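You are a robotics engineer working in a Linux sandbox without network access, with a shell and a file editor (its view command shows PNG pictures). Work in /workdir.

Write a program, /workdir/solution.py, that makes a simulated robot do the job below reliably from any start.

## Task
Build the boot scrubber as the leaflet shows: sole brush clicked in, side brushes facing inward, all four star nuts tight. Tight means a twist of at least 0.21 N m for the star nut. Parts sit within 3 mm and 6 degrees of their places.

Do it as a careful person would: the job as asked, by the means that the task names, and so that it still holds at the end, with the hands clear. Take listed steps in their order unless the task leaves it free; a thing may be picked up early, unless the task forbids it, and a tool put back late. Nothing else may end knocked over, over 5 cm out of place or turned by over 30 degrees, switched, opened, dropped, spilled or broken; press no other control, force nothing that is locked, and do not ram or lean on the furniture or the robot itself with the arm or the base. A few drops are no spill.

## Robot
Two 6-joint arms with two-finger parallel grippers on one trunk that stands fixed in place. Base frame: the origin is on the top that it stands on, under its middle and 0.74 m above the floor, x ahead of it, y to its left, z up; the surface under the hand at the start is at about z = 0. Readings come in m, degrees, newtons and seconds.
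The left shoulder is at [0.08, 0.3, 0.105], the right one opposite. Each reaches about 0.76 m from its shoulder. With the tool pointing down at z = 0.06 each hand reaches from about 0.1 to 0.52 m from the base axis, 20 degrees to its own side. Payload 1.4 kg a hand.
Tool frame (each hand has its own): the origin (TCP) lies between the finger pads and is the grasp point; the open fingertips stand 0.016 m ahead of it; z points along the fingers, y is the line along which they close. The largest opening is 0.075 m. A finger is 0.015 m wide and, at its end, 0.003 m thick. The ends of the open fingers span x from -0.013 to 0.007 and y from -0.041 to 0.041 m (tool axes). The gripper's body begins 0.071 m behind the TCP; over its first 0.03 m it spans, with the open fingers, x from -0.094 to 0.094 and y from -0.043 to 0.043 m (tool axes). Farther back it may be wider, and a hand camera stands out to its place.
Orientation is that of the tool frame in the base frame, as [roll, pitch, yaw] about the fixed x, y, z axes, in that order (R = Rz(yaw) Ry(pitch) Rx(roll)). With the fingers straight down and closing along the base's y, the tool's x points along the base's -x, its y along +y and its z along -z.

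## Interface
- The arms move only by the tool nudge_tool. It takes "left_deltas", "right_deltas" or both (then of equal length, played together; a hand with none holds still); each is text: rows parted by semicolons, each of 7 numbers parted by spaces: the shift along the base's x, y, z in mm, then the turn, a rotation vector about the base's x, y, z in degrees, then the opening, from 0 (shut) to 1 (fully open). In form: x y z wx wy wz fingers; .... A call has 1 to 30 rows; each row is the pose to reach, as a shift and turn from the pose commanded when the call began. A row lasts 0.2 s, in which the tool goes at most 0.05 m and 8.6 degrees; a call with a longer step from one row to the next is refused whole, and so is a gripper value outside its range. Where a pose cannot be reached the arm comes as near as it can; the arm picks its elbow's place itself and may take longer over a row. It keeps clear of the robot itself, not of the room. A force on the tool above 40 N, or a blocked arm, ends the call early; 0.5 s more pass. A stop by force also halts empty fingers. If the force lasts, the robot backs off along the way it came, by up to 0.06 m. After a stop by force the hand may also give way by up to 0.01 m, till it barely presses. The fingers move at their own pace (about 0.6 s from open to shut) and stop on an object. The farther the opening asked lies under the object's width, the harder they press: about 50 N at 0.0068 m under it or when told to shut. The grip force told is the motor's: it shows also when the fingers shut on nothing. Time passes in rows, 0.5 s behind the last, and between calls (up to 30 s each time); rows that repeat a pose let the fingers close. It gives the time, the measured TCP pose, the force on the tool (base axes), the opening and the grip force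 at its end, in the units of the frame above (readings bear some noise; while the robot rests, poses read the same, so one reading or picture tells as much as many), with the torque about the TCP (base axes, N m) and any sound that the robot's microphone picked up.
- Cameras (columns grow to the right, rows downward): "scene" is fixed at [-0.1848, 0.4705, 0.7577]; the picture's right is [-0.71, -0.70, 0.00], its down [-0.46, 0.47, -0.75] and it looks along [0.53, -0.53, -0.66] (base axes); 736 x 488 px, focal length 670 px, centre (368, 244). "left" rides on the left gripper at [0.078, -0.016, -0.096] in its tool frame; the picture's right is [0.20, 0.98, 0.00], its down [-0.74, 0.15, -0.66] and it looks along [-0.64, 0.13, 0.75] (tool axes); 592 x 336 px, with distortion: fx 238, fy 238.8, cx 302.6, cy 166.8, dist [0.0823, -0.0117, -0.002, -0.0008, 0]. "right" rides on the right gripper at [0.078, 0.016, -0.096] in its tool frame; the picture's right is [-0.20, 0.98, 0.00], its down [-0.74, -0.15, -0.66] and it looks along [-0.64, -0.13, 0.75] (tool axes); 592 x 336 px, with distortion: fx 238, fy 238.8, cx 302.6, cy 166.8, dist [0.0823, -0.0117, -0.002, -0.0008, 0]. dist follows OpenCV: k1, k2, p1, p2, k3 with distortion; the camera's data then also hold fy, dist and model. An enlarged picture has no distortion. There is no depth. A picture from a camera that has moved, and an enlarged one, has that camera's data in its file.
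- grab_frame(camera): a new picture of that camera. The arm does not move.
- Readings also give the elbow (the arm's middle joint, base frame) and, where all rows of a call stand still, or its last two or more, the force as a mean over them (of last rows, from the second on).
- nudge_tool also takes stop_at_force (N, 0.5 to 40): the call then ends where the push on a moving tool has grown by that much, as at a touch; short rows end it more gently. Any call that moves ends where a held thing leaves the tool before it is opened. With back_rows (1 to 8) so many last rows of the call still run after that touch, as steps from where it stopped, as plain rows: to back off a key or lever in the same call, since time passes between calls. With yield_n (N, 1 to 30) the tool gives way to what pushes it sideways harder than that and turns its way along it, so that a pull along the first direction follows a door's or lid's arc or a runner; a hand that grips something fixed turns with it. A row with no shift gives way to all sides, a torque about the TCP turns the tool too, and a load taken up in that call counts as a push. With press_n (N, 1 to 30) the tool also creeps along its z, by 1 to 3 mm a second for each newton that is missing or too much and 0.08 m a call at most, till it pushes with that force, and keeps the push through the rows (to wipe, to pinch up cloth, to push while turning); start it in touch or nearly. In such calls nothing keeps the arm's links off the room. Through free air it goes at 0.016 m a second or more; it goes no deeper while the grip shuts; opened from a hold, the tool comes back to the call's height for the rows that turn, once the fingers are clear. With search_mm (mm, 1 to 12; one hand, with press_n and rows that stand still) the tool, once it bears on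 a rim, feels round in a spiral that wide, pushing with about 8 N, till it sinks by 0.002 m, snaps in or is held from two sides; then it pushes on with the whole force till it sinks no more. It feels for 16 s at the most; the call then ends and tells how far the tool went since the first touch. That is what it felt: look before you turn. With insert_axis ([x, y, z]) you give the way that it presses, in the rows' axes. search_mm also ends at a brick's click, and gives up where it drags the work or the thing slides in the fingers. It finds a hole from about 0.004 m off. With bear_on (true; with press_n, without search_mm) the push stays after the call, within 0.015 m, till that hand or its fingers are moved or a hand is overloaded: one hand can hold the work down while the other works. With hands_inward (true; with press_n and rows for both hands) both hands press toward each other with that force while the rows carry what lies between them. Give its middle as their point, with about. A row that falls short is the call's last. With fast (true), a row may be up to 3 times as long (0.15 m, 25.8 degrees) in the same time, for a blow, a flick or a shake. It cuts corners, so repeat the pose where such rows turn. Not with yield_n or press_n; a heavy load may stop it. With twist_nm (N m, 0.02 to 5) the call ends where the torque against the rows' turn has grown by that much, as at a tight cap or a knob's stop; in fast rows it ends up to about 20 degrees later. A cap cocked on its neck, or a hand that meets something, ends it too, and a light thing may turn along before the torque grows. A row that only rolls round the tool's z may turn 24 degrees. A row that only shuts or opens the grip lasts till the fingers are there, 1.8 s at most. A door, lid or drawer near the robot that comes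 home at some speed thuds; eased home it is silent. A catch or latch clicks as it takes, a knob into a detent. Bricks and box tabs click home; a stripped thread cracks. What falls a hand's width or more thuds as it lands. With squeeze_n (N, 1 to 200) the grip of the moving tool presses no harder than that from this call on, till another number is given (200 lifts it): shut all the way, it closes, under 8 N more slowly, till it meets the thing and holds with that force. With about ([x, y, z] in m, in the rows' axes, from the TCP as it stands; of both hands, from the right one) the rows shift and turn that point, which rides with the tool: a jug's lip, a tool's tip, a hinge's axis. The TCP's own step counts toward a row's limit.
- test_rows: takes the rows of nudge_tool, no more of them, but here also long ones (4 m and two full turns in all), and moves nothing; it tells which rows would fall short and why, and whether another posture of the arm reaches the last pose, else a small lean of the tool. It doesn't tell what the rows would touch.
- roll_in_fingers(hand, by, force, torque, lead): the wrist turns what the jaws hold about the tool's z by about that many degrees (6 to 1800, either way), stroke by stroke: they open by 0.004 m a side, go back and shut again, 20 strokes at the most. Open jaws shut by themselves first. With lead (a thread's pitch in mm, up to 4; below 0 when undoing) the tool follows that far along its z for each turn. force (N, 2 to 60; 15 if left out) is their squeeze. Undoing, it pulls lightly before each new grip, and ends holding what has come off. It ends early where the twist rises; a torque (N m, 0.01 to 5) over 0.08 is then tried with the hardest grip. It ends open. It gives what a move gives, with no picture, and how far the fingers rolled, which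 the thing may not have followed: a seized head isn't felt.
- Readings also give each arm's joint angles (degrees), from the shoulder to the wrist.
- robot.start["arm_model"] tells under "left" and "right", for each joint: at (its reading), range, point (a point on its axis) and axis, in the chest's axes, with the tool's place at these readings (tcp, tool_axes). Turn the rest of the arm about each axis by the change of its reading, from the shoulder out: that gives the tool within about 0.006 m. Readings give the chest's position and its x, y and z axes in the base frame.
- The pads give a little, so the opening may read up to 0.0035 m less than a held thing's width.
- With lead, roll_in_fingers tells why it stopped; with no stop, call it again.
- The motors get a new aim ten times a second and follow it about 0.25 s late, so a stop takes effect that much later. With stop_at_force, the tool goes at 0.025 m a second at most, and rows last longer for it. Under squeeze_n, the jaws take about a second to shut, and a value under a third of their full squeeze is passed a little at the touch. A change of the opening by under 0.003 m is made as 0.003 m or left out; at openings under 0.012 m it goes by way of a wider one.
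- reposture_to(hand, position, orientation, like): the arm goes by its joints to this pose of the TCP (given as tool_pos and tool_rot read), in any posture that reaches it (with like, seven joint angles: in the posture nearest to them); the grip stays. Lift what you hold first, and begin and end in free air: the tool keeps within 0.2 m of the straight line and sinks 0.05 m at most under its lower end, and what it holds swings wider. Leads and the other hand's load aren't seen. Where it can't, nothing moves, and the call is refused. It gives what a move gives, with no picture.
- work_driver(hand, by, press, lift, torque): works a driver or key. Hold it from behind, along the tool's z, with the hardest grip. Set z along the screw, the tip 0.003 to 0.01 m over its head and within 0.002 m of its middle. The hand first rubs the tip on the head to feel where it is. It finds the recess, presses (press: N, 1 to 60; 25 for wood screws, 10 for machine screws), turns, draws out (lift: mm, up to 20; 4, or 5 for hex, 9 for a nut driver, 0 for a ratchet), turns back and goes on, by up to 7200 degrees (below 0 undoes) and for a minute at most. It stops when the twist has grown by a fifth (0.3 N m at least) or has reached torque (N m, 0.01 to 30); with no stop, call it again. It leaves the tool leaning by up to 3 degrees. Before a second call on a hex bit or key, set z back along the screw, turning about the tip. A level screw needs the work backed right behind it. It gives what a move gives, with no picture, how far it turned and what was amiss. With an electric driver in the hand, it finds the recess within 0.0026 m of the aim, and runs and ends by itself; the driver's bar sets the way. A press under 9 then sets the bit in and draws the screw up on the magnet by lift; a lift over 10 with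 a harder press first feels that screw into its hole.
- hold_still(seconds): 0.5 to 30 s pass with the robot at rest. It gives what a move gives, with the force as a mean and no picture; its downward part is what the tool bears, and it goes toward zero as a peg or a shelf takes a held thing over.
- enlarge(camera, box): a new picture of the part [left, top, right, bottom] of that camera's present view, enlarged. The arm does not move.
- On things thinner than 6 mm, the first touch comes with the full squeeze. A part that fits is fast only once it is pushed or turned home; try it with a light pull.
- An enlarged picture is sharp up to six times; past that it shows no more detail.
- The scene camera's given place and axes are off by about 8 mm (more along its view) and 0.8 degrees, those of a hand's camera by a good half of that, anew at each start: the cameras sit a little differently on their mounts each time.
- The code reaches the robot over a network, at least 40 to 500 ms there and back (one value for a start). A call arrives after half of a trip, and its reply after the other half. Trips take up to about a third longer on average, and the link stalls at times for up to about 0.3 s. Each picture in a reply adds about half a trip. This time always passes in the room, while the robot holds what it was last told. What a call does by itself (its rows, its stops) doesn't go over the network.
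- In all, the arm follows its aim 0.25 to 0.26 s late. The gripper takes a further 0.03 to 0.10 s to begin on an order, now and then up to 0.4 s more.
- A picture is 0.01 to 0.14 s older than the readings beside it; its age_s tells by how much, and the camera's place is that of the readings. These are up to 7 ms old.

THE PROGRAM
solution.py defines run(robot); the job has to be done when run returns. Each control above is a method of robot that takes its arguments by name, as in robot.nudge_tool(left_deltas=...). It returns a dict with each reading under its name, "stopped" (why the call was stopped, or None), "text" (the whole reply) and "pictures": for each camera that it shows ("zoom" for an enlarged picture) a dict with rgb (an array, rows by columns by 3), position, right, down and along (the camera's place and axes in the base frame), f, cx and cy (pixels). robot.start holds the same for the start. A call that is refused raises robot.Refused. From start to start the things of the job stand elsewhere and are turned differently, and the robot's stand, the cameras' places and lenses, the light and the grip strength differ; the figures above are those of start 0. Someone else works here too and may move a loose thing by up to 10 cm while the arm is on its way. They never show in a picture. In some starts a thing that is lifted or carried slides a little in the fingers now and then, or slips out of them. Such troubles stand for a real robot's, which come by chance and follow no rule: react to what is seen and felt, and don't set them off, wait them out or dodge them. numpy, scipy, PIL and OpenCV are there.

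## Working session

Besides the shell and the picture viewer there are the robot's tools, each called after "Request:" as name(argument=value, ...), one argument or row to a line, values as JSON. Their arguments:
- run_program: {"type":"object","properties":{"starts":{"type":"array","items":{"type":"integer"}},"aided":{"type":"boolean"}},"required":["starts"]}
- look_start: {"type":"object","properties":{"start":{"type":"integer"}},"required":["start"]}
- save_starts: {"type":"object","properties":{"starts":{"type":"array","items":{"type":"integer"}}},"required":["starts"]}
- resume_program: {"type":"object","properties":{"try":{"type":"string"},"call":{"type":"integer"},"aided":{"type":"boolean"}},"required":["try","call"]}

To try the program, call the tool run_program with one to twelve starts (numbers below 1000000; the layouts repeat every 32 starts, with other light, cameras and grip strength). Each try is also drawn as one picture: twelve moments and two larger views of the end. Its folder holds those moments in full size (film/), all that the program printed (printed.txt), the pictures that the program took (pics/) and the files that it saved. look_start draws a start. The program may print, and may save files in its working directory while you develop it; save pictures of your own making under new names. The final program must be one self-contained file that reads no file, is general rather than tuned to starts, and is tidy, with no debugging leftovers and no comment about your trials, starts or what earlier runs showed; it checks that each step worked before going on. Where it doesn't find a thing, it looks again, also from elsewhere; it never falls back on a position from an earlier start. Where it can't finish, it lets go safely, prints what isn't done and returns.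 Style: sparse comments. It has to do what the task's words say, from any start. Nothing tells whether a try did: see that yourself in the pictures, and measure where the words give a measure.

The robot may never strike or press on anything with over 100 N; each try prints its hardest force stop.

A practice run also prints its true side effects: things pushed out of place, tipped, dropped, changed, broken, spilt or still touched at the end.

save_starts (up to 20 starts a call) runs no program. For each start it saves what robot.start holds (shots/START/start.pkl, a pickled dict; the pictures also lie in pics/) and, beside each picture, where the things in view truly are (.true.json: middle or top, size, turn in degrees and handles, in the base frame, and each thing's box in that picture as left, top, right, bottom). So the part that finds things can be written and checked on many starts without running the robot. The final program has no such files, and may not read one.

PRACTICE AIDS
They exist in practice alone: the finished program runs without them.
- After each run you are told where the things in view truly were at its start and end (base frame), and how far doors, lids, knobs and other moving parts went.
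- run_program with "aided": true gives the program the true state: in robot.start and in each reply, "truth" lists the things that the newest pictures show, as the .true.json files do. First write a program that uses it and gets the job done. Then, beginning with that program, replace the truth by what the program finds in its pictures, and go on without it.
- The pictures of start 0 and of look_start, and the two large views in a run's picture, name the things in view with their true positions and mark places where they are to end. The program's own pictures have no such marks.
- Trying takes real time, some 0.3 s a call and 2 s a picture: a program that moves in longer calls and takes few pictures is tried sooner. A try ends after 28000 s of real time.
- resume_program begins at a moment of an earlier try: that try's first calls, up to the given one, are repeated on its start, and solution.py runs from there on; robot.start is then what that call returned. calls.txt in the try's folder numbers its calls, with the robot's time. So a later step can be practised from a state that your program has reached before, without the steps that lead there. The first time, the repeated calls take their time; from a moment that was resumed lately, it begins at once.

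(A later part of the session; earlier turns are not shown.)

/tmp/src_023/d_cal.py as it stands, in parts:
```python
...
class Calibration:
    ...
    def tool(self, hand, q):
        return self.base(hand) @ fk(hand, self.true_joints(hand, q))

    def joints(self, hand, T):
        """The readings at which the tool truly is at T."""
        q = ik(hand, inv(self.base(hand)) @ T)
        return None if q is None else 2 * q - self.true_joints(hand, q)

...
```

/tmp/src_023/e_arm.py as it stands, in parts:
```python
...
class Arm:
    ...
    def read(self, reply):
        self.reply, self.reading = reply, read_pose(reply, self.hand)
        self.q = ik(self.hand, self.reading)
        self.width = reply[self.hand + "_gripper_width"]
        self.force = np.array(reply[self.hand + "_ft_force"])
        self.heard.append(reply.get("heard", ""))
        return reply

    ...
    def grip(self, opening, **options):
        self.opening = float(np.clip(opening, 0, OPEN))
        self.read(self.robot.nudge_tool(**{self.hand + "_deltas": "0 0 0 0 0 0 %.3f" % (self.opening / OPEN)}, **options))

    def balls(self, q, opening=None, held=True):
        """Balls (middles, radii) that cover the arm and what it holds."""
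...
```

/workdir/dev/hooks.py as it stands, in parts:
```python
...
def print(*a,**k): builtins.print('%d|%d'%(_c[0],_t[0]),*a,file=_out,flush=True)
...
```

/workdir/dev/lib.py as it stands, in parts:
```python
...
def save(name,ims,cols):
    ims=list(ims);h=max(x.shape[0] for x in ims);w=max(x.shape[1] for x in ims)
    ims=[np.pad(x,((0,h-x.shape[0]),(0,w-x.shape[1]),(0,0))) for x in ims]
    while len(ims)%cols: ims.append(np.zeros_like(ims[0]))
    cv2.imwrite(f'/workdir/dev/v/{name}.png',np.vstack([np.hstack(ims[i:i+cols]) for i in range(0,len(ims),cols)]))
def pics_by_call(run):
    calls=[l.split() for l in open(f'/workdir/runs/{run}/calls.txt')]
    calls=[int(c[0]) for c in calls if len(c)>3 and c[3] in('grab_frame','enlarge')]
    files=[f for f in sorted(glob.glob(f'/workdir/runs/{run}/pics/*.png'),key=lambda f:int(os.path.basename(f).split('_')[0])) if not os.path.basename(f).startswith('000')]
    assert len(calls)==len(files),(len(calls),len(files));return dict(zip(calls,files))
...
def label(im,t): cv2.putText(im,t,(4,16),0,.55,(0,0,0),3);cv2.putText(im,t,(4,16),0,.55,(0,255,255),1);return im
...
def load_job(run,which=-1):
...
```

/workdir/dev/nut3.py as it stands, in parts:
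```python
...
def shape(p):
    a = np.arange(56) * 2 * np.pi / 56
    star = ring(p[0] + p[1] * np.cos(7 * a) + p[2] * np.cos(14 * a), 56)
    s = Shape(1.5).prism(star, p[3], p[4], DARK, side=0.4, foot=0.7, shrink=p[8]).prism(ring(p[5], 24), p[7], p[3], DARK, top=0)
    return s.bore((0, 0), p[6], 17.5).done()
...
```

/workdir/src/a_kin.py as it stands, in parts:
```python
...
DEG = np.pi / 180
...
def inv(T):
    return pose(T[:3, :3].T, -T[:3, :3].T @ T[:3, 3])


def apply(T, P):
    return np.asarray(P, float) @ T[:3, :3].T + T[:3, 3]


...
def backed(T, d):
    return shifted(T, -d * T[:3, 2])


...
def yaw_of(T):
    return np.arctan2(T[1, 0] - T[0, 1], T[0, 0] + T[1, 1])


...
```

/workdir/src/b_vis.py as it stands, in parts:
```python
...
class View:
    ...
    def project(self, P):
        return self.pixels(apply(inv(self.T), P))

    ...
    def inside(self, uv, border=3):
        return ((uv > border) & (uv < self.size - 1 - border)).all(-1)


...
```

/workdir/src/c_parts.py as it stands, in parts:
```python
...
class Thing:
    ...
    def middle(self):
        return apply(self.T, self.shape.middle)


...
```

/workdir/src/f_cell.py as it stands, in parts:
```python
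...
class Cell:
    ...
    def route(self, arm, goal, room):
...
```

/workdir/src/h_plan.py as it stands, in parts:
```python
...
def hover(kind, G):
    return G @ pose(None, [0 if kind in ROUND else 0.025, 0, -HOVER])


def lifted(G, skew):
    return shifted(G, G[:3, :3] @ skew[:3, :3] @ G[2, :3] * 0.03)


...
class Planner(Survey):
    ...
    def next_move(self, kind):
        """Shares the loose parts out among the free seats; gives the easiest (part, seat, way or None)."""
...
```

```bash
cd /workdir && sed -n 47,56p runs/025_start94/out.txt | cut -c1-220; echo; sed -n 250,275p runs/025_start94/out.txt | cut -c1-220; echo; sed -n 40,53p runs/025_start93/out.txt | cut -c1-220; echo; sed -n 42,62p runs/025_start71/out.txt | cut -c1-220; echo; sed -n 78,98p runs/025_start75/out.txt | cut -c1-220; ls runs/025_start94/o | head -80 | tr '\n' ' '
```

```text
137|297 STEP fetch cpu 97
137|297 PLAN sole brush [187.79 121.56  23.  ] tilt 0 seat 0 right cost 1.0 lean 10 skew 0 open 75 cpu 0.1
139|305   grip right at [131.3  113.91  79.99] err [-0.94 -0.26  6.72] dq [-0.08 -1.03  0.15  0.01  0.48 -0.42] F [0.8 0.9 1.1] M [0.01, 0.03, -0.01] w 75.0
140|305  thing side brush sup 0.89 256 x [-0.29  0.46 -0.03 -0.02  0.12  0.01]
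140|305  thing sole brush sup 0.39 109 x [ 0.08 -0.46  0.03  0.   -0.    0.22]
140|305 TROUBLE the sole brush isn't where it was
141|307   grip right at [131.3  113.81  79.89] err [-0.94 -0.36  6.63] dq [-0.08 -1.05  0.21 -0.03  0.48 -0.43] F [0.4 0.4 0.5] M [0.02, 0.02, -0.02] w 75.0
142|308   grip right at [131.31 113.81  79.79] err [-0.94 -0.36  6.53] dq [-0.08 -1.05  0.23 -0.05  0.48 -0.43] F [1.3 0.1 0.6] M [-0.03, 0.04, -0.02] w 75.0
143|308  frame scene sup 0.69 772 x [ 0.05  0.24  0.22  0.   -0.01 -0.02] sd [0.13 0.26 0.62] 
143|308 STEP survey_again (array([0.19, 0.12, 0.02]),)

355|738    seat 2 off [-0.95  0.09 -0.54]
355|738 MISFIT sleeve 1.1
355|738 STEP fetch cpu 138
355|738 PLAN side brush [ 348.9  -442.03   22.  ] tilt 0 seat 1 right cost 0.7 lean 10 skew 0 open 75 cpu 0.1
357|744   grip right at [ 344.97 -404.99   81.89] err [-1.61  2.09  0.64] dq [ 0.03 -0.65  0.64 -0.08  0.33  0.47] F [-1.3 -0.1 -0.5] M [0.03, -0.04, -0.02] w 75.0
358|744  thing side brush sup 0.00 185 x [ 2.41  0.61 -0.03 -0.    0.   -0.38]
358|744 TROUBLE the side brush isn't where it was
359|745   grip right at [ 344.97 -404.99   81.89] err [-1.61  2.09  0.64] dq [ 0.03 -0.65  0.64 -0.08  0.33  0.47] F [-0.8 -0.2  0.2] M [0.01, 0.0, -0.02] w 75.0
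360|745   grip right at [ 345.07 -405.19   81.79] err [-1.51  1.88  0.54] dq [ 0.01 -0.61  0.62 -0.1   0.33  0.44] F [-1.6 -0.1  0.3] M [0.05, 0.01, -0.02] w 75.0
361|745  frame scene sup 0.68 1168 x [ 0.12 -0.07  0.09  0.04  0.   -0.02] sd [0.12 0.19 0.55] 
361|745 STEP survey_again (array([ 0.35, -0.44,  0.02]),)
381|774 cover cpu 0.7
390|786 cover cpu 0.6
390|786 ADOPT side brush 1 0.45(560,634,@0) 0.37(677,611,@0) 0.37(589,669,@0) 0.34(530,597,@0)
399|803 EXAMINE side brush 0.15 [536.1  604.65  18.09] tilt 1 cpu 2.4
399|803 ADOPT side brush 0.57 0.15(536,605,@1)
409|823 EXAMINE side brush 0.13 [664.21 648.14  23.  ] tilt 0 cpu 2.3
409|823 ADOPT side brush 0.57 0.13(664,648,@0)
418|839 EXAMINE side brush 0.15 [581.13 649.78  21.61] tilt 0 cpu 2.4
418|839 ADOPT side brush 0.57 0.15(581,650,@0)
418|839 STEP fetch cpu 153
418|839 PLAN side brush [220.63 275.1   21.9 ] tilt 0 seat 0 left cost 1.2 lean 20 skew 0 open 75 cpu 0.1
420|846   grip left at [201.07 234.98  77.23] err [ 3.53 -2.66  2.47] dq [ 0.09  0.38 -0.77 -0.28 -0.25  0.13] F [1.  0.1 0.1] M [-0.01, 0.01, 0.01] w 74.5
421|846  thing side brush sup 0.89 217 x [-0.32 -0.27 -0.33  0.22  0.05 -0.15]
422|851   settle left at [212.32 261.64  70.34] err [ 0.3  -0.27  1.46] dq [-0.11  0.02 -0.34  0.34  0.07 -0.35] F [ 0.1 -0.5  1.2] M [0.02, -0.02, 0.06] w 74.5
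423|851  thing side brush sup 0.90 171 x [ 0.4  -0.29  0.44  0.17 -0.01  0.17]

108|234 STEP fetch cpu 72
108|234 PLAN sole brush [263.29 536.94  23.  ] tilt 0 seat 0 left cost 0.7 lean 10 skew 0 open 75 cpu 0.0
110|244   grip left at [210.25 520.31  76.71] err [ 1.02 -1.83  3.46] dq [-0.75 -0.89  0.12  0.09  0.7  -0.9 ] F [-1.2  0.6  1.2] M [-0.02, 0.04, 0.05] w 74.9
111|244  thing sole brush sup 0.60 109 x [-0.72 -0.07 -0.19 -0.    0.01 -0.6 ]
113|251   settle left at [235.59 529.43  63.06] err [-0.08  0.47  0.44] dq [ 0.11  0.12 -0.24  0.18 -0.03 -0.16] F [-0.3  0.7  0.3] M [-0.06, 0.02, 0.01] w 74.9
114|251  thing sole brush sup 0.38 27 x [ 0.26  0.4   0.01 -0.    0.   -0.01]
114|251 TROUBLE the sole brush isn't where it was
115|252   grip left at [235.59 529.42  62.96] err [-0.08  0.47  0.34] dq [ 0.11  0.13 -0.22  0.16 -0.03 -0.16] F [ 0.7  0.1 -0.5] M [-0.03, -0.01, 0.02] w 74.9
116|253   grip left at [235.59 529.42  62.96] err [-0.08  0.47  0.34] dq [ 0.11  0.13 -0.22  0.16 -0.03 -0.16] F [ 0.5  0.9 -0.8] M [-0.01, -0.01, -0.02] w 74.9
116|253   get_clear left 1
117|255   glide left at [228.72 527.31  99.73] err [-0.24  0.12 -2.29] dq [ 0.05  0.52 -0.02  0.    0.07 -0.26] F [ 0.4  0.2 -0.5] M [0.02, -0.04, -0.01] w 74.9
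118|255  frame scene sup 0.79 853 x [-0.18  0.08 -0.09 -0.    0.01  0.06] sd [0.82 0.58 0.38] 
118|255 STEP survey_again (array([0.26, 0.54, 0.02]),)
134|272 cover cpu 0.6

109|242   grip left at [162.16 186.73  74.84] err [ 0.05 -3.45  1.59] dq [-0.27  0.8  -0.74  0.31 -0.43 -1.21] F [ 1.2 -0.1  0.7] M [-0.01, 0.03, 0.02] w 75.1
110|242  thing sole brush sup 0.56 109 x [-0.82  0.79 -0.07  0.    0.   -0.41]
111|246   settle left at [188.93 192.58  63.06] err [0.46 0.29 0.32] dq [ 0.12  0.15 -0.16  0.13  0.08 -0.12] F [-0.4  0.3  0.3] M [-0.03, 0.01, -0.02] w 75.1
112|246  thing sole brush sup 0.60 29 x [ 0.36 -0.53  0.1   0.    0.   -0.01]
113|250   glide left at [196.3  194.92  17.42] err [-0.45  1.47 -1.1 ] dq [-0.03  0.35  0.04  0.1   0.35  0.08] F [ 1.1  0.2 -0.2] M [0.0, 0.02, 0.02] w 75.1
114|252   grip left at [196.2  194.62  17.42] err [-0.55  1.17 -1.11] dq [-0.06  0.31  0.07  0.04  0.26  0.15] F [ 0.5 -0.5 -0.1] M [-0.03, -0.1, -0.02] w 53.6
115|254   glide left at [197.42 194.36  48.05] err [ 0.68  0.91 -0.47] dq [ 0.09 -0.01  0.11 -0.16  0.27  0.15] F [-0.5 -0.3 -1. ] M [0.04, 0.0, 0.0] w 53.6
116|254  held sup 0.71 53 views 1 x [-0.16 -0.51  1.09 -0.76 -0.01 -0.02] cpu 0.6
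116|254 STEP deliver cpu 75
118|260  held sup 0.75 104 views 2 x [-0.21 -0.44  1.24 -0.75 -0.01 -0.04] cpu 0.6
119|260  frame left sup 0.78 211 x [ 0.05  0.16 -0.32  0.02 -0.04 -0.01] sd [0.21 0.28 0.3 ] 
120|263    ! stopped stopped in row 7 (left hand): the held thing left the tool; the commanded pose is now the measured one
120|263   get_clear left 0
121|265   glide left at [218.39 -48.16 112.29] err [0.94 1.76 0.17] dq [ 0.06 -0.34  0.41 -0.14  0.43 -0.01] F [-0.7  0.3  0.3] M [-0.02, -0.06, -0.01] w 0.0
121|265 TROUBLE stopped in row 7 (left hand): the held thing left the tool; the commanded pose is now the measured one
122|266   grip left at [218.49 -48.26 112.29] err [1.04 1.66 0.17] dq [ 0.07 -0.31  0.37 -0.13  0.43 -0.  ] F [-1.6  0.9 -1.3] M [-0.01, -0.02, 0.0] w 0.0
123|267   grip left at [218.49 -48.26 112.39] err [1.04 1.66 0.27] dq [ 0.07 -0.32  0.35 -0.1   0.44 -0.1 ] F [ 0.3  1.4 -0.4] M [-0.03, 0.01, 0.02] w 14.0
123|267   get_clear left 1
124|270   glide left at [209.05 -43.43 147.46] err [-1.77  3.61 -4.  ] dq [-0.21 -0.12  1.02  0.08  0.46 -0.03] F [-0.2  1.3 -0.9] M [0.02, 0.0, -0.03] w 14.0
125|270  frame scene sup 0.61 501 x [-0.    0.01  0.02 -0.   -0.01  0.03] sd [0.21 0.16 0.45] 
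125|270 STEP survey_again (array([ 0.24, -0.05,  0.12]),)

132|287   grip left at [440.58 160.66  97.94] err [ 0.07 -2.16  2.58] dq [-0.14 -0.36 -0.04 -0.14 -0.36  0.03] F [-0.9  0.5 -0.5] M [-0.02, -0.03, 0.03] w 29.3
133|287  thing stand sup 0.82 203 x [-0.77  1.6   0.04 -0.02 -0.04 -0.11]
133|287  thing scraper bar sup 0.74 167 x [ 0.25  1.84 -0.11 -0.   -0.01  0.25]
135|295   settle left at [445.69 189.1   85.11] err [-0.58 -0.65  0.27] dq [-0.05 -0.07  0.04  0.09 -0.13 -0.22] F [-0.3 -0.3  0.2] M [0.06, 0.01, 0.04] w 29.3
136|295  thing scraper bar sup 0.75 164 x [ 0.87 -0.22 -0.01  0.01 -0.01  0.16]
137|298   glide left at [447.75 197.54  40.91] err [-1.03 -0.52  0.4 ] dq [-0.05 -0.15  0.14  0.06 -0.12  0.05] F [-0.3  0.5 -0.1] M [0.0, 0.04, -0.01] w 29.3
138|300   grip left at [447.75 197.44  40.48] err [-1.03 -0.62 -0.02] dq [-0.07 -0.22  0.35 -0.17 -0.12  0.05] F [ 0.  -0.6  2.1] M [0.04, -0.01, -0.02] w 4.7
139|302   glide left at [449.92 197.6   68.72] err [ 1.15 -0.46 -1.78] dq [-0.02  0.29 -0.02 -0.32 -0.03  0.1 ] F [ 0.  -0.2 -3.5] M [-0.09, 0.02, 0.01] w 4.7
140|302  held sup 0.74 87 views 1 x [ 1.39  0.32  0.75  0.05 -0.65 -0.04] cpu 0.6
140|302 STEP deliver cpu 75
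141|305    ! stopped stopped in row 6 (left hand): the held thing left the tool; the commanded pose is now the measured one
141|305   get_clear left 0
142|308   glide left at [404.1   89.56 161.79] err [-0.08  0.76  1.07] dq [ 0.05 -0.08 -0.14  0.2   0.1  -0.04] F [-1.8  0.4 -1. ] M [-0.02, -0.04, 0.02] w 0.0
142|308 TROUBLE stopped in row 6 (left hand): the held thing left the tool; the commanded pose is now the measured one
143|308   grip left at [404.1   89.56 161.76] err [-0.09  0.76  1.04] dq [ 0.06 -0.2   0.05  0.03  0.08 -0.02] F [-1.2  0.4 -1.3] M [-0.01, -0.01, -0.03] w 0.0
144|310   grip left at [404.48  90.03 162.07] err [0.29 1.22 1.35] dq [ 0.19 -0.14 -0.1   0.13 -0.02 -0.  ] F [-0.3  0.5  0.6] M [-0.01, 0.0, 0.01] w 14.0
144|310   get_clear left 1
145|312   glide left at [370.39 120.47 151.13] err [-5.52  3.39 -9.61] dq [-0.09  0.8   1.04  0.81  0.27  0.13] F [-0.2  1.  -1.3] M [-0.04, -0.01, -0.03] w 14.0
146|312  frame scene sup 0.65 1016 x [ 0.11  0.18  0.24 -0.02 -0.04 -0.02] sd [0.15 0.13 0.51] 
146|312 STEP survey_again (array([0.42, 0.11, 0.15]),)
165|338 cover cpu 0.8
011_frame.jpg 014_frame.jpg 017_frame.jpg 027_frame.jpg 029_frame.jpg 031_frame.jpg 039_frame.jpg 050_frame.jpg 052_frame.jpg 054_frame.jpg 056_frame.jpg 067_frame.jpg 069_frame.jpg 071_frame.jpg 073_frame.jpg 140_sidebrush.jpg 140_solebrush.jpg 143_frame.jpg 190_sidebrush.jpg 190_solebrush.jpg 193_solebrush.jpg 197_held.jpg 199_held.jpg 200_frame.jpg 203_frame.jpg 204_held.jpg 212_frame.jpg 212_solebrush.jpg 215_scraperbar.jpg 215_stand.jpg 217_scraperbar.jpg 221_held.jpg 223_held.jpg 224_frame.jpg 228_frame.jpg 229_held.jpg 232_frame.jpg 233_held.jpg 240_frame.jpg 240_scraperbar.jpg 243_nut.jpg 243_sleeve.jpg 244_sleeve.jpg 247_sleeve.jpg 251_held.jpg 253_held.jpg 254_frame.jpg 257_frame.jpg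 258_held.jpg 264_frame.jpg 264_sleeve.jpg 268_board.jpg 268_sleeve.jpg 269_sleeve.jpg 273_sleeve.jpg 277_held.jpg 279_held.jpg 280_frame.jpg 284_frame.jpg 285_held.jpg 287_frame.jpg 288_held.jpg 290_frame.jpg 291_held.jpg 293_frame.jpg 294_held.jpg 300_frame.jpg 300_sleeve.jpg 305_sleeve.jpg 309_sleeve.jpg 313_held.jpg 315_held.jpg 316_frame.jpg 319_frame.jpg 320_held.jpg 326_frame.jpg 326_sleeve.jpg 330_board.jpg 330_nut.jpg 331_sleeve.jpg 
```

View /workdir/runs/025_start94/film.png

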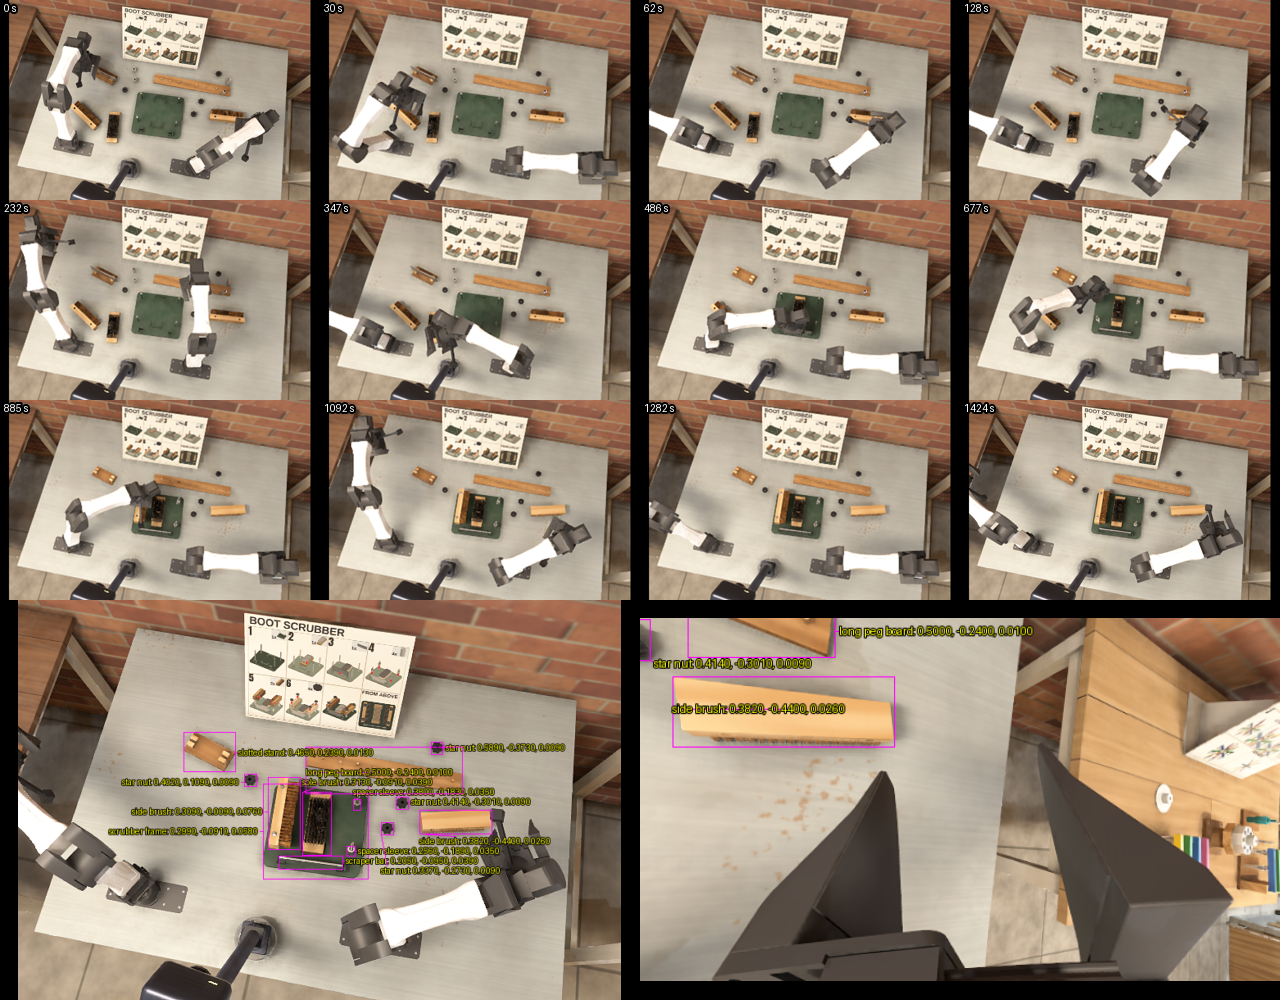

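```bash
cd /workdir && sed -n 221,250p runs/025_start94/out.txt | cut -c1-200; awk '$1>=326 && $1<=361' runs/025_start94/calls.txt | cut -c1-100; python3 - <<'E'
exec(open('dev/lib.py').read())
p=pics_by_call('025_start94')
ks=[k for k in p if 268<=k<=361]
print(ks)
save('a',[label(cv2.imread(p[k]),str(k)) for k in (268,330,334,338,340,341,358,361) if k in p],3)
E
```

```text
326|679 STEP fetch cpu 133
326|679 PLAN sleeve [ 553.01 -434.36    7.58] tilt 91 seat 2 right cost 2.6 lean 45 skew 0 open 42 cpu 0.2
329|691   grip right at [ 505.59 -433.25   65.34] err [ 1.46 -2.24  8.77] dq [-0.12 -0.69 -0.77  0.7  -0.27  0.22] F [-1.4  0.5 -0.1] M [0.02, -0.01, -0.04] w 41.6
330|691  thing board sup 0.61 64 x [-1.13 -0.81  0.05 -0.01  0.05  0.23]
330|691  thing nut sup 0.65 147 x [ 2.86  0.21  0.47 -0.01  0.03 -0.03]
331|691  thing sleeve sup 0.78 119 x [-1.22 -1.89 -1.46  0.1  -0.45  0.1 ]
332|693   grip right at [ 505.49 -433.25   65.24] err [ 1.36 -2.24  8.67] dq [-0.13 -0.7  -0.73  0.67 -0.26  0.22] F [-0.1  0.3  0.2] M [0.0, -0.02, -0.02] w 41.6
333|696   settle right at [ 511.84 -434.     47.43] err [-1.02 -0.52  0.37] dq [-0.15 -0.1  -0.05  0.35  0.23 -0.32] F [ 2.4 -0.7 -0.3] M [0.02, 0.03, -0.07] w 41.6
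334|696  thing sleeve sup 0.71 117 x [-0.84 -1.17 -0.35  0.01 -0.26  0.07]
335|700   glide right at [ 546.79 -434.3    19.78] err [2.39 2.56 3.38] dq [ 0.24 -0.31  0.1  -0.53  0.22  0.53] F [-1.  -0.2 -0.3] M [0.02, -0.02, 0.0] w 41.6
336|701   grip right at [ 546.79 -434.6    19.68] err [2.39 2.26 3.28] dq [ 0.22 -0.29  0.09 -0.54  0.2   0.45] F [-1.1  0.2  0.6] M [0.0, 0.03, -0.01] w 15.4
337|704   glide right at [ 545.28 -434.6    42.88] err [ 0.89  2.26 -3.52] dq [ 0.18  0.51 -0.08 -0.14  0.2   0.34] F [ 1.1 -0.2 -0.9] M [-0.02, 0.0, 0.0] w 15.4
338|704  held sup 0.77 102 views 1 x [ 1.   -0.08 -0.72  0.02 -0.52 -0.  ] cpu 0.7
338|704 STEP deliver cpu 135
340|710  held sup 0.79 205 views 2 x [ 1.04 -0.1  -0.56  0.03 -0.5  -0.  ] cpu 0.7
341|710  frame right sup 0.53 702 x [-0.84 -1.06  0.27 -0.05  0.09 -0.  ] sd [0.31 0.24 0.52] 
344|719   settle right at [ 249.14 -199.99  151.12] err [0.69 0.23 0.81] dq [ 0.15  0.14 -0.27  0.09 -0.02  0.27] F [ 0.1 -0.1  0.2] M [0.0, 0.0, 0.03] w 15.4
345|719  frame right sup 0.54 567 x [-1.18 -1.13  0.52 -0.03  0.13  0.13] sd [0.25 0.18 0.33] 
346|719  held sup 0.81 308 views 3 x [ 1.02 -0.07 -0.63  0.05 -0.52 -0.  ] cpu 0.8
347|724   settle right at [ 248.17 -199.86  151.03] err [ 0.39 -0.46  0.59] dq [-0.1   0.06 -0.18  0.23 -0.02  0.3 ] F [0.5 0.6 0.1] M [0.02, 0.01, 0.01] w 15.4
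348|724  frame right sup 0.52 560 x [ 0.41  0.5   0.24  0.03  0.01 -0.11] sd [0.24 0.18 0.32] 
349|724  held sup 0.82 307 views 3 x [ 1.03 -0.07 -0.59  0.05 -0.51 -0.  ] cpu 0.8
350|728   glide right at [ 249.07 -200.18  128.32] err [ 0.78  0.03 -0.05] dq [ 0.05  0.3  -0.13  0.01  0.06  0.39] F [ 0.3 -0.3 -1.2] M [-0.02, 0.01, 0.03] w 15.4
351|732   glide right at [ 248.6  -200.22   84.61] err [ 0.31 -0.02  1.25] dq [-0.   -0.06 -0.25  0.42  0.05  0.46] F [ 0.3 -0.4 -0.2] M [0.03, -0.01, 0.05] w 15.4
352|735   glide right at [ 249.08 -200.1    39.59] err [0.8  0.1  1.23] dq [ 0.1  -0.38 -0.06  0.11  0.02  0.73] F [ 0.3 -1.1  0.6] M [0.06, 0.02, -0.01] w 15.4
353|736   grip right at [ 248.89 -200.     39.67] err [0.61 0.2  1.31] dq [ 0.11 -0.29 -0.16  0.24  0.02  0.44] F [-1.2 -0.9  0.6] M [0.05, -0.01, -0.03] w 29.4
354|738   glide right at [ 241.51 -222.79   65.31] err [0.63 0.47 1.68] dq [ 0.13 -0.31 -0.12  0.13  0.21  0.3 ] F [-0.7 -0.1  0.5] M [-0.01, -0.01, 0.01] w 29.4
355|738  frame right sup 0.41 354 x [ 0.1   0.17 -0.03 -0.04  0.01  0.09] sd [0.27 0.27 0.46] REJECTED
355|738  thing sleeve sup 0.73 111 x [ 0.93 -0.24  0.54  0.04 -0.02  0.  ]
355|738    seat 2 off [-0.95  0.09 -0.54]
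326 679.8 s grab_frame
327 686.4 s nudge_tool
328 690.5 s nudge_tool
329 691.5 s nudge_tool
330 691.6 s grab_frame
331 692.1 s enlarge
332 693.0 s nudge_tool
333 696.8 s nudge_tool
334 696.9 s enlarge
335 700.5 s nudge_tool
336 701.7 s nudge_tool
337 704.3 s nudge_tool
338 704.5 s enlarge
339 710.0 s nudge_tool
340 710.2 s enlarge
341 711.1 s grab_frame
342 713.0 s nudge_tool
343 716.2 s nudge_tool
344 719.6 s nudge_tool
345 719.9 s grab_frame
346 720.2 s enlarge
347 724.3 s nudge_tool
348 724.4 s grab_frame
349 724.7 s enlarge
350 728.9 s nudge_tool
351 732.4 s nudge_tool
352 735.8 s nudge_tool
353 736.8 s nudge_tool
354 738.9 s nudge_tool
355 739.0 s grab_frame
356 742.8 s nudge_tool
357 744.0 s nudge_tool
358 744.1 s grab_frame
359 745.1 s nudge_tool
360 745.9 s nudge_tool
361 746.0 s enlarge
[268, 269, 273, 277, 279, 280, 284, 285, 287, 288, 290, 291, 293, 294, 300, 304, 305, 309, 313, 315, 316, 319, 320, 326, 330, 331, 334, 338, 340, 341, 345, 346, 348, 349, 355, 358, 361]
```

View /workdir/dev/v/a.png

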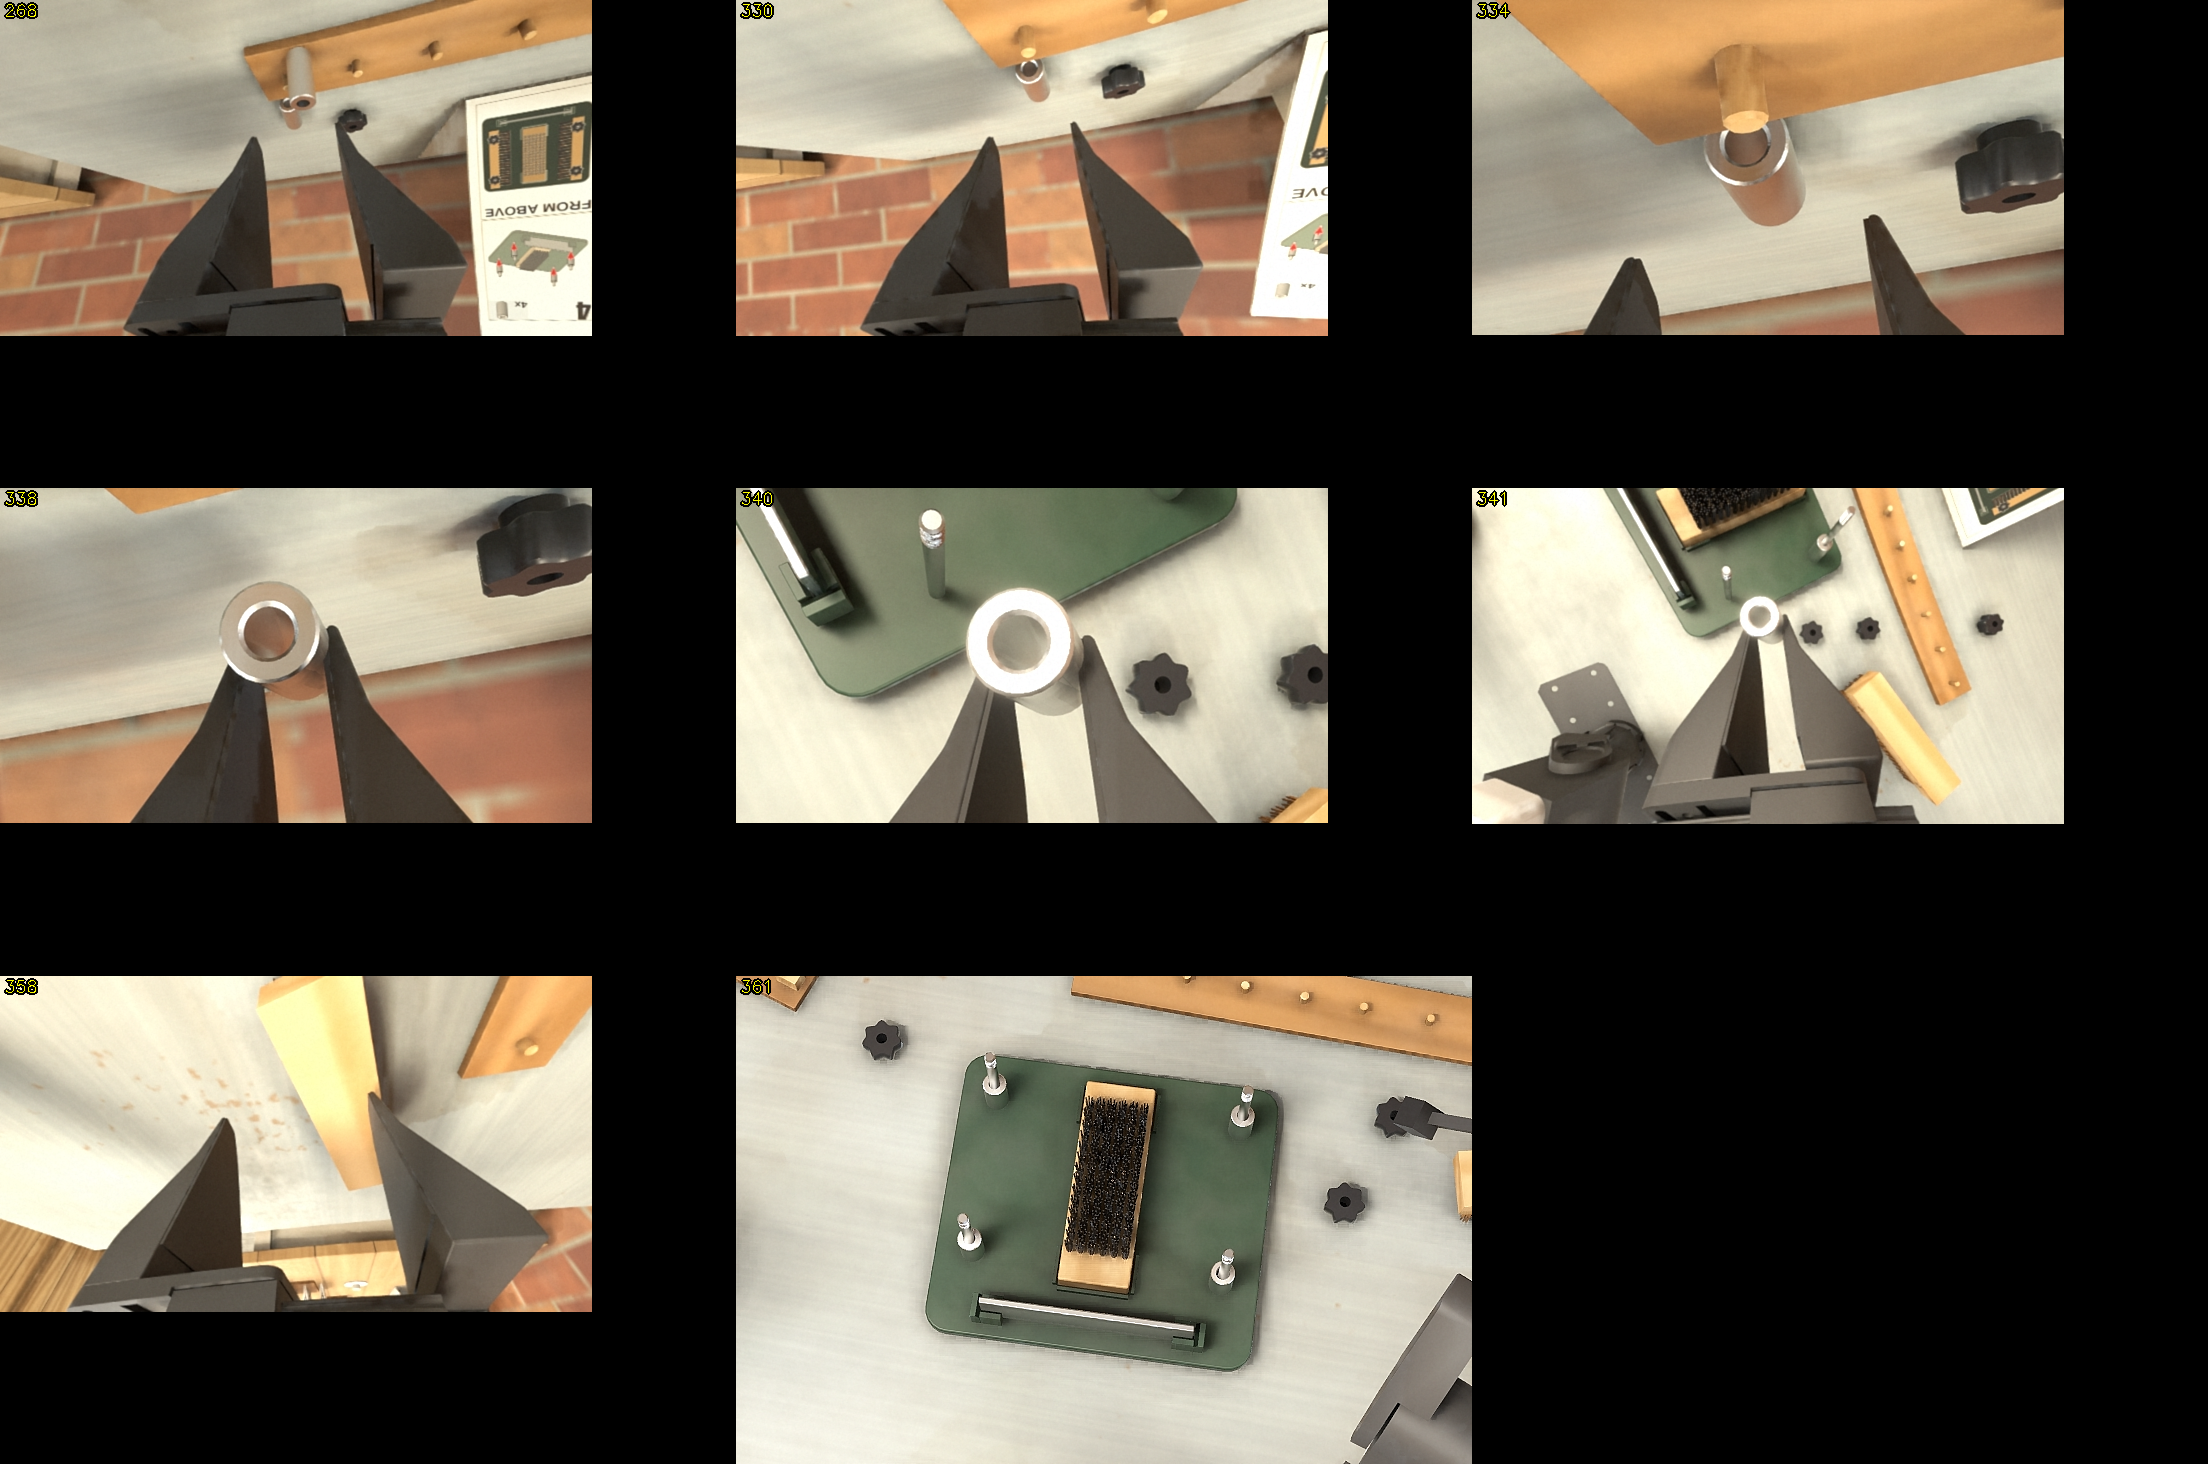

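```bash
cd /workdir && python3 - <<'E'
exec(open('dev/lib.py').read())
job=load_job('025_start94',326)
for a in job.arms.values(): a.width=a.opening
thing,seat,way=job.next_move('sleeve')
arm=way.arm;G=thing.T@way.turn@way.grip@way.skew
print(way.cost,arm.hand,G)
for t in job.things: print(t.kind,t.middle()*1000,yaw_of(t.T)/DEG)
b=[t for t in job.things if t.kind=='side brush' and t.middle()[1]<0][0]
path=job.route(arm,arm.joints(hover('sleeve',G)),0.018)
print(np.degrees([arm.aim]+path))
def rep(q):
    P,r=arm.balls(q);Q=apply(inv(b.T),P)
    d=np.linalg.norm(np.maximum(np.maximum(b.shape.low-Q,Q-b.shape.high),0),axis=1)-r
    k=d.argmin();print('%.1f'%(d[k]*1000),k,len(d),P[k]*1000,r[k],job.cal.tool('right',q)[:3,3]*1000)
q0=arm.aim
for q1 in path:
    for u in np.linspace(0,1,12): rep(q0+(q1-q0)*u)
    q0=q1;print()
for d in (.06,.045,.03,.015,0): rep(arm.joints(backed(G,d)))
rep(arm.joints(lifted(G,way.skew)))
E
```

```text
2.645455740768911 right [[-0.71  0.06  0.71  0.55]
 [ 0.04  1.   -0.05 -0.43]
 [-0.71 -0.01 -0.71  0.01]
 [ 0.    0.    0.    1.  ]]
board [ 495.26 -240.33    9.75] 89.9972318628839
leaflet [688.73 -43.23 133.12] -88.69966067578453
wall [945.08 -35.8  747.77] -88.69966067578453
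side brush [ 348.9  -442.03   22.  ] 3.7947167613687016
side brush [220.63 275.1   21.9 ] -31.87578760933294
stand [460.7  239.26  11.99] 72.97519629711469
scraper bar [201.19 -96.71  37.5 ] -87.07293619701964
sleeve [366.37   7.85  34.73] -27.099780677167953
sleeve [ 375.87 -183.91   34.5 ] -6.44357807012488
sleeve [242.23   1.51  34.5 ] -27.263466995308228
nut [398.43 108.53   8.43] 11.882754102147764
nut [ 584.95 -374.45    8.81] -6.467157711507172
nut [ 333.09 -273.42    8.71] 8.242706588982381
nut [ 409.34 -302.32    8.35] 14.899563351183952
sleeve [ 553.01 -434.36    7.58] -3.916375062928449
sole brush [309.05 -91.2   39.3 ] 92.92706380298036
[[-80.21 -10.39  92.89  72.29   0.     0.  ]
 [-18.21  19.11 107.15  11.55   9.19 -10.3 ]]
272.0 3 127 [ 111.16 -571.43  206.49] 0.0025 [  94.03 -573.28  218.73]
240.7 3 127 [ 145.75 -586.6   194.35] 0.0025 [ 128.82 -590.14  206.48]
207.8 3 127 [ 183.47 -596.35  181.51] 0.0025 [ 166.9  -601.56  193.54]
174.1 3 127 [ 223.42 -600.24  168.02] 0.0025 [ 207.4  -607.09  179.97]
141.1 3 127 [ 264.67 -597.96  153.95] 0.0025 [ 249.37 -606.39  165.83]
111.3 3 127 [ 306.26 -589.36  139.37] 0.0025 [ 291.84 -599.29  151.19]
89.1 3 127 [ 347.22 -574.44  124.33] 0.0025 [ 333.83 -585.77  136.11]
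67.4 3 127 [ 386.57 -553.32  108.91] 0.0025 [ 374.37 -565.95  120.66]
60.9 52 127 [ 409.61 -556.94   92.49] 0.0025 [ 412.51 -540.09  104.91]
43.9 117 127 [ 335.51 -457.19  108.91] 0.021 [ 447.37 -508.61   88.93]
24.1 117 127 [ 360.46 -434.12   89.09] 0.021 [ 478.15 -472.04   72.79]
6.0 117 127 [ 382.34 -407.29   69.2 ] 0.021 [ 504.13 -431.01   56.57]

6.0 117 127 [ 382.34 -407.29   69.2 ] 0.021 [ 504.13 -431.01   56.57]
3.9 117 127 [ 392.92 -408.01   58.59] 0.021 [ 514.71 -431.74   45.96]
9.9 117 127 [ 403.5  -408.74   47.99] 0.021 [ 525.3  -432.46   35.35]
20.2 117 127 [ 414.09 -409.46   37.38] 0.021 [ 535.88 -433.18   24.74]
30.7 117 127 [ 424.67 -410.18   26.77] 0.021 [ 546.46 -433.91   14.14]
32.3 117 127 [ 424.67 -410.18   56.78] 0.021 [ 546.46 -433.91   44.14]
```

```bash
cd /workdir && cat > /tmp/cam.py <<'E'
exec(open('dev/lib.py').read())
ims=[]
for run in ['025_start94','025_start71','025_start75','025_start93','025_start72','025_start87','025_start64','025_start91','025_start79']:
  for f in sorted(glob.glob(f'runs/{run}/state_*.pkl'),key=lambda f:int(f.split('_')[-1][:-4]))[:1]:
    job=load_job(run,int(f.split('_')[-1][:-4]))
    for v in job.views:
        if v.name!='scene': continue
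        for h,(q,w) in v.arms.items():
            T=job.cal.tool(h,q);c=v.project(apply(T,[[0.06,0,-0.1]]))[0]
            if v.inside(c,70):
                P,r=job.arms[h].balls(q,w,False)
                sc=4;x0,y0=np.maximum((c-110).astype(int),0)
                im=cv2.resize(v.rgb[y0:y0+220,x0:x0+220,::-1],None,fx=2.5,fy=2.5,interpolation=cv2.INTER_CUBIC)
                im=cv2.convertScaleAbs(im,alpha=1.3)
                uv=v.project(P);d=np.linalg.norm(P-v.T[:3,3],axis=1)
                for u,rr,dd in list(zip(uv,r,d))[-30:-9]:
                    cv2.circle(im,tuple(((u-[x0,y0]+.5)*2.5).astype(int)),int(rr/dd*v.f[0]*2.5),(0,0,255),1)
                ims.append(label(im,run+h))
print(len(ims));save('a',ims[:12],4)
E
python3 /tmp/cam.py
```

```text
15
```

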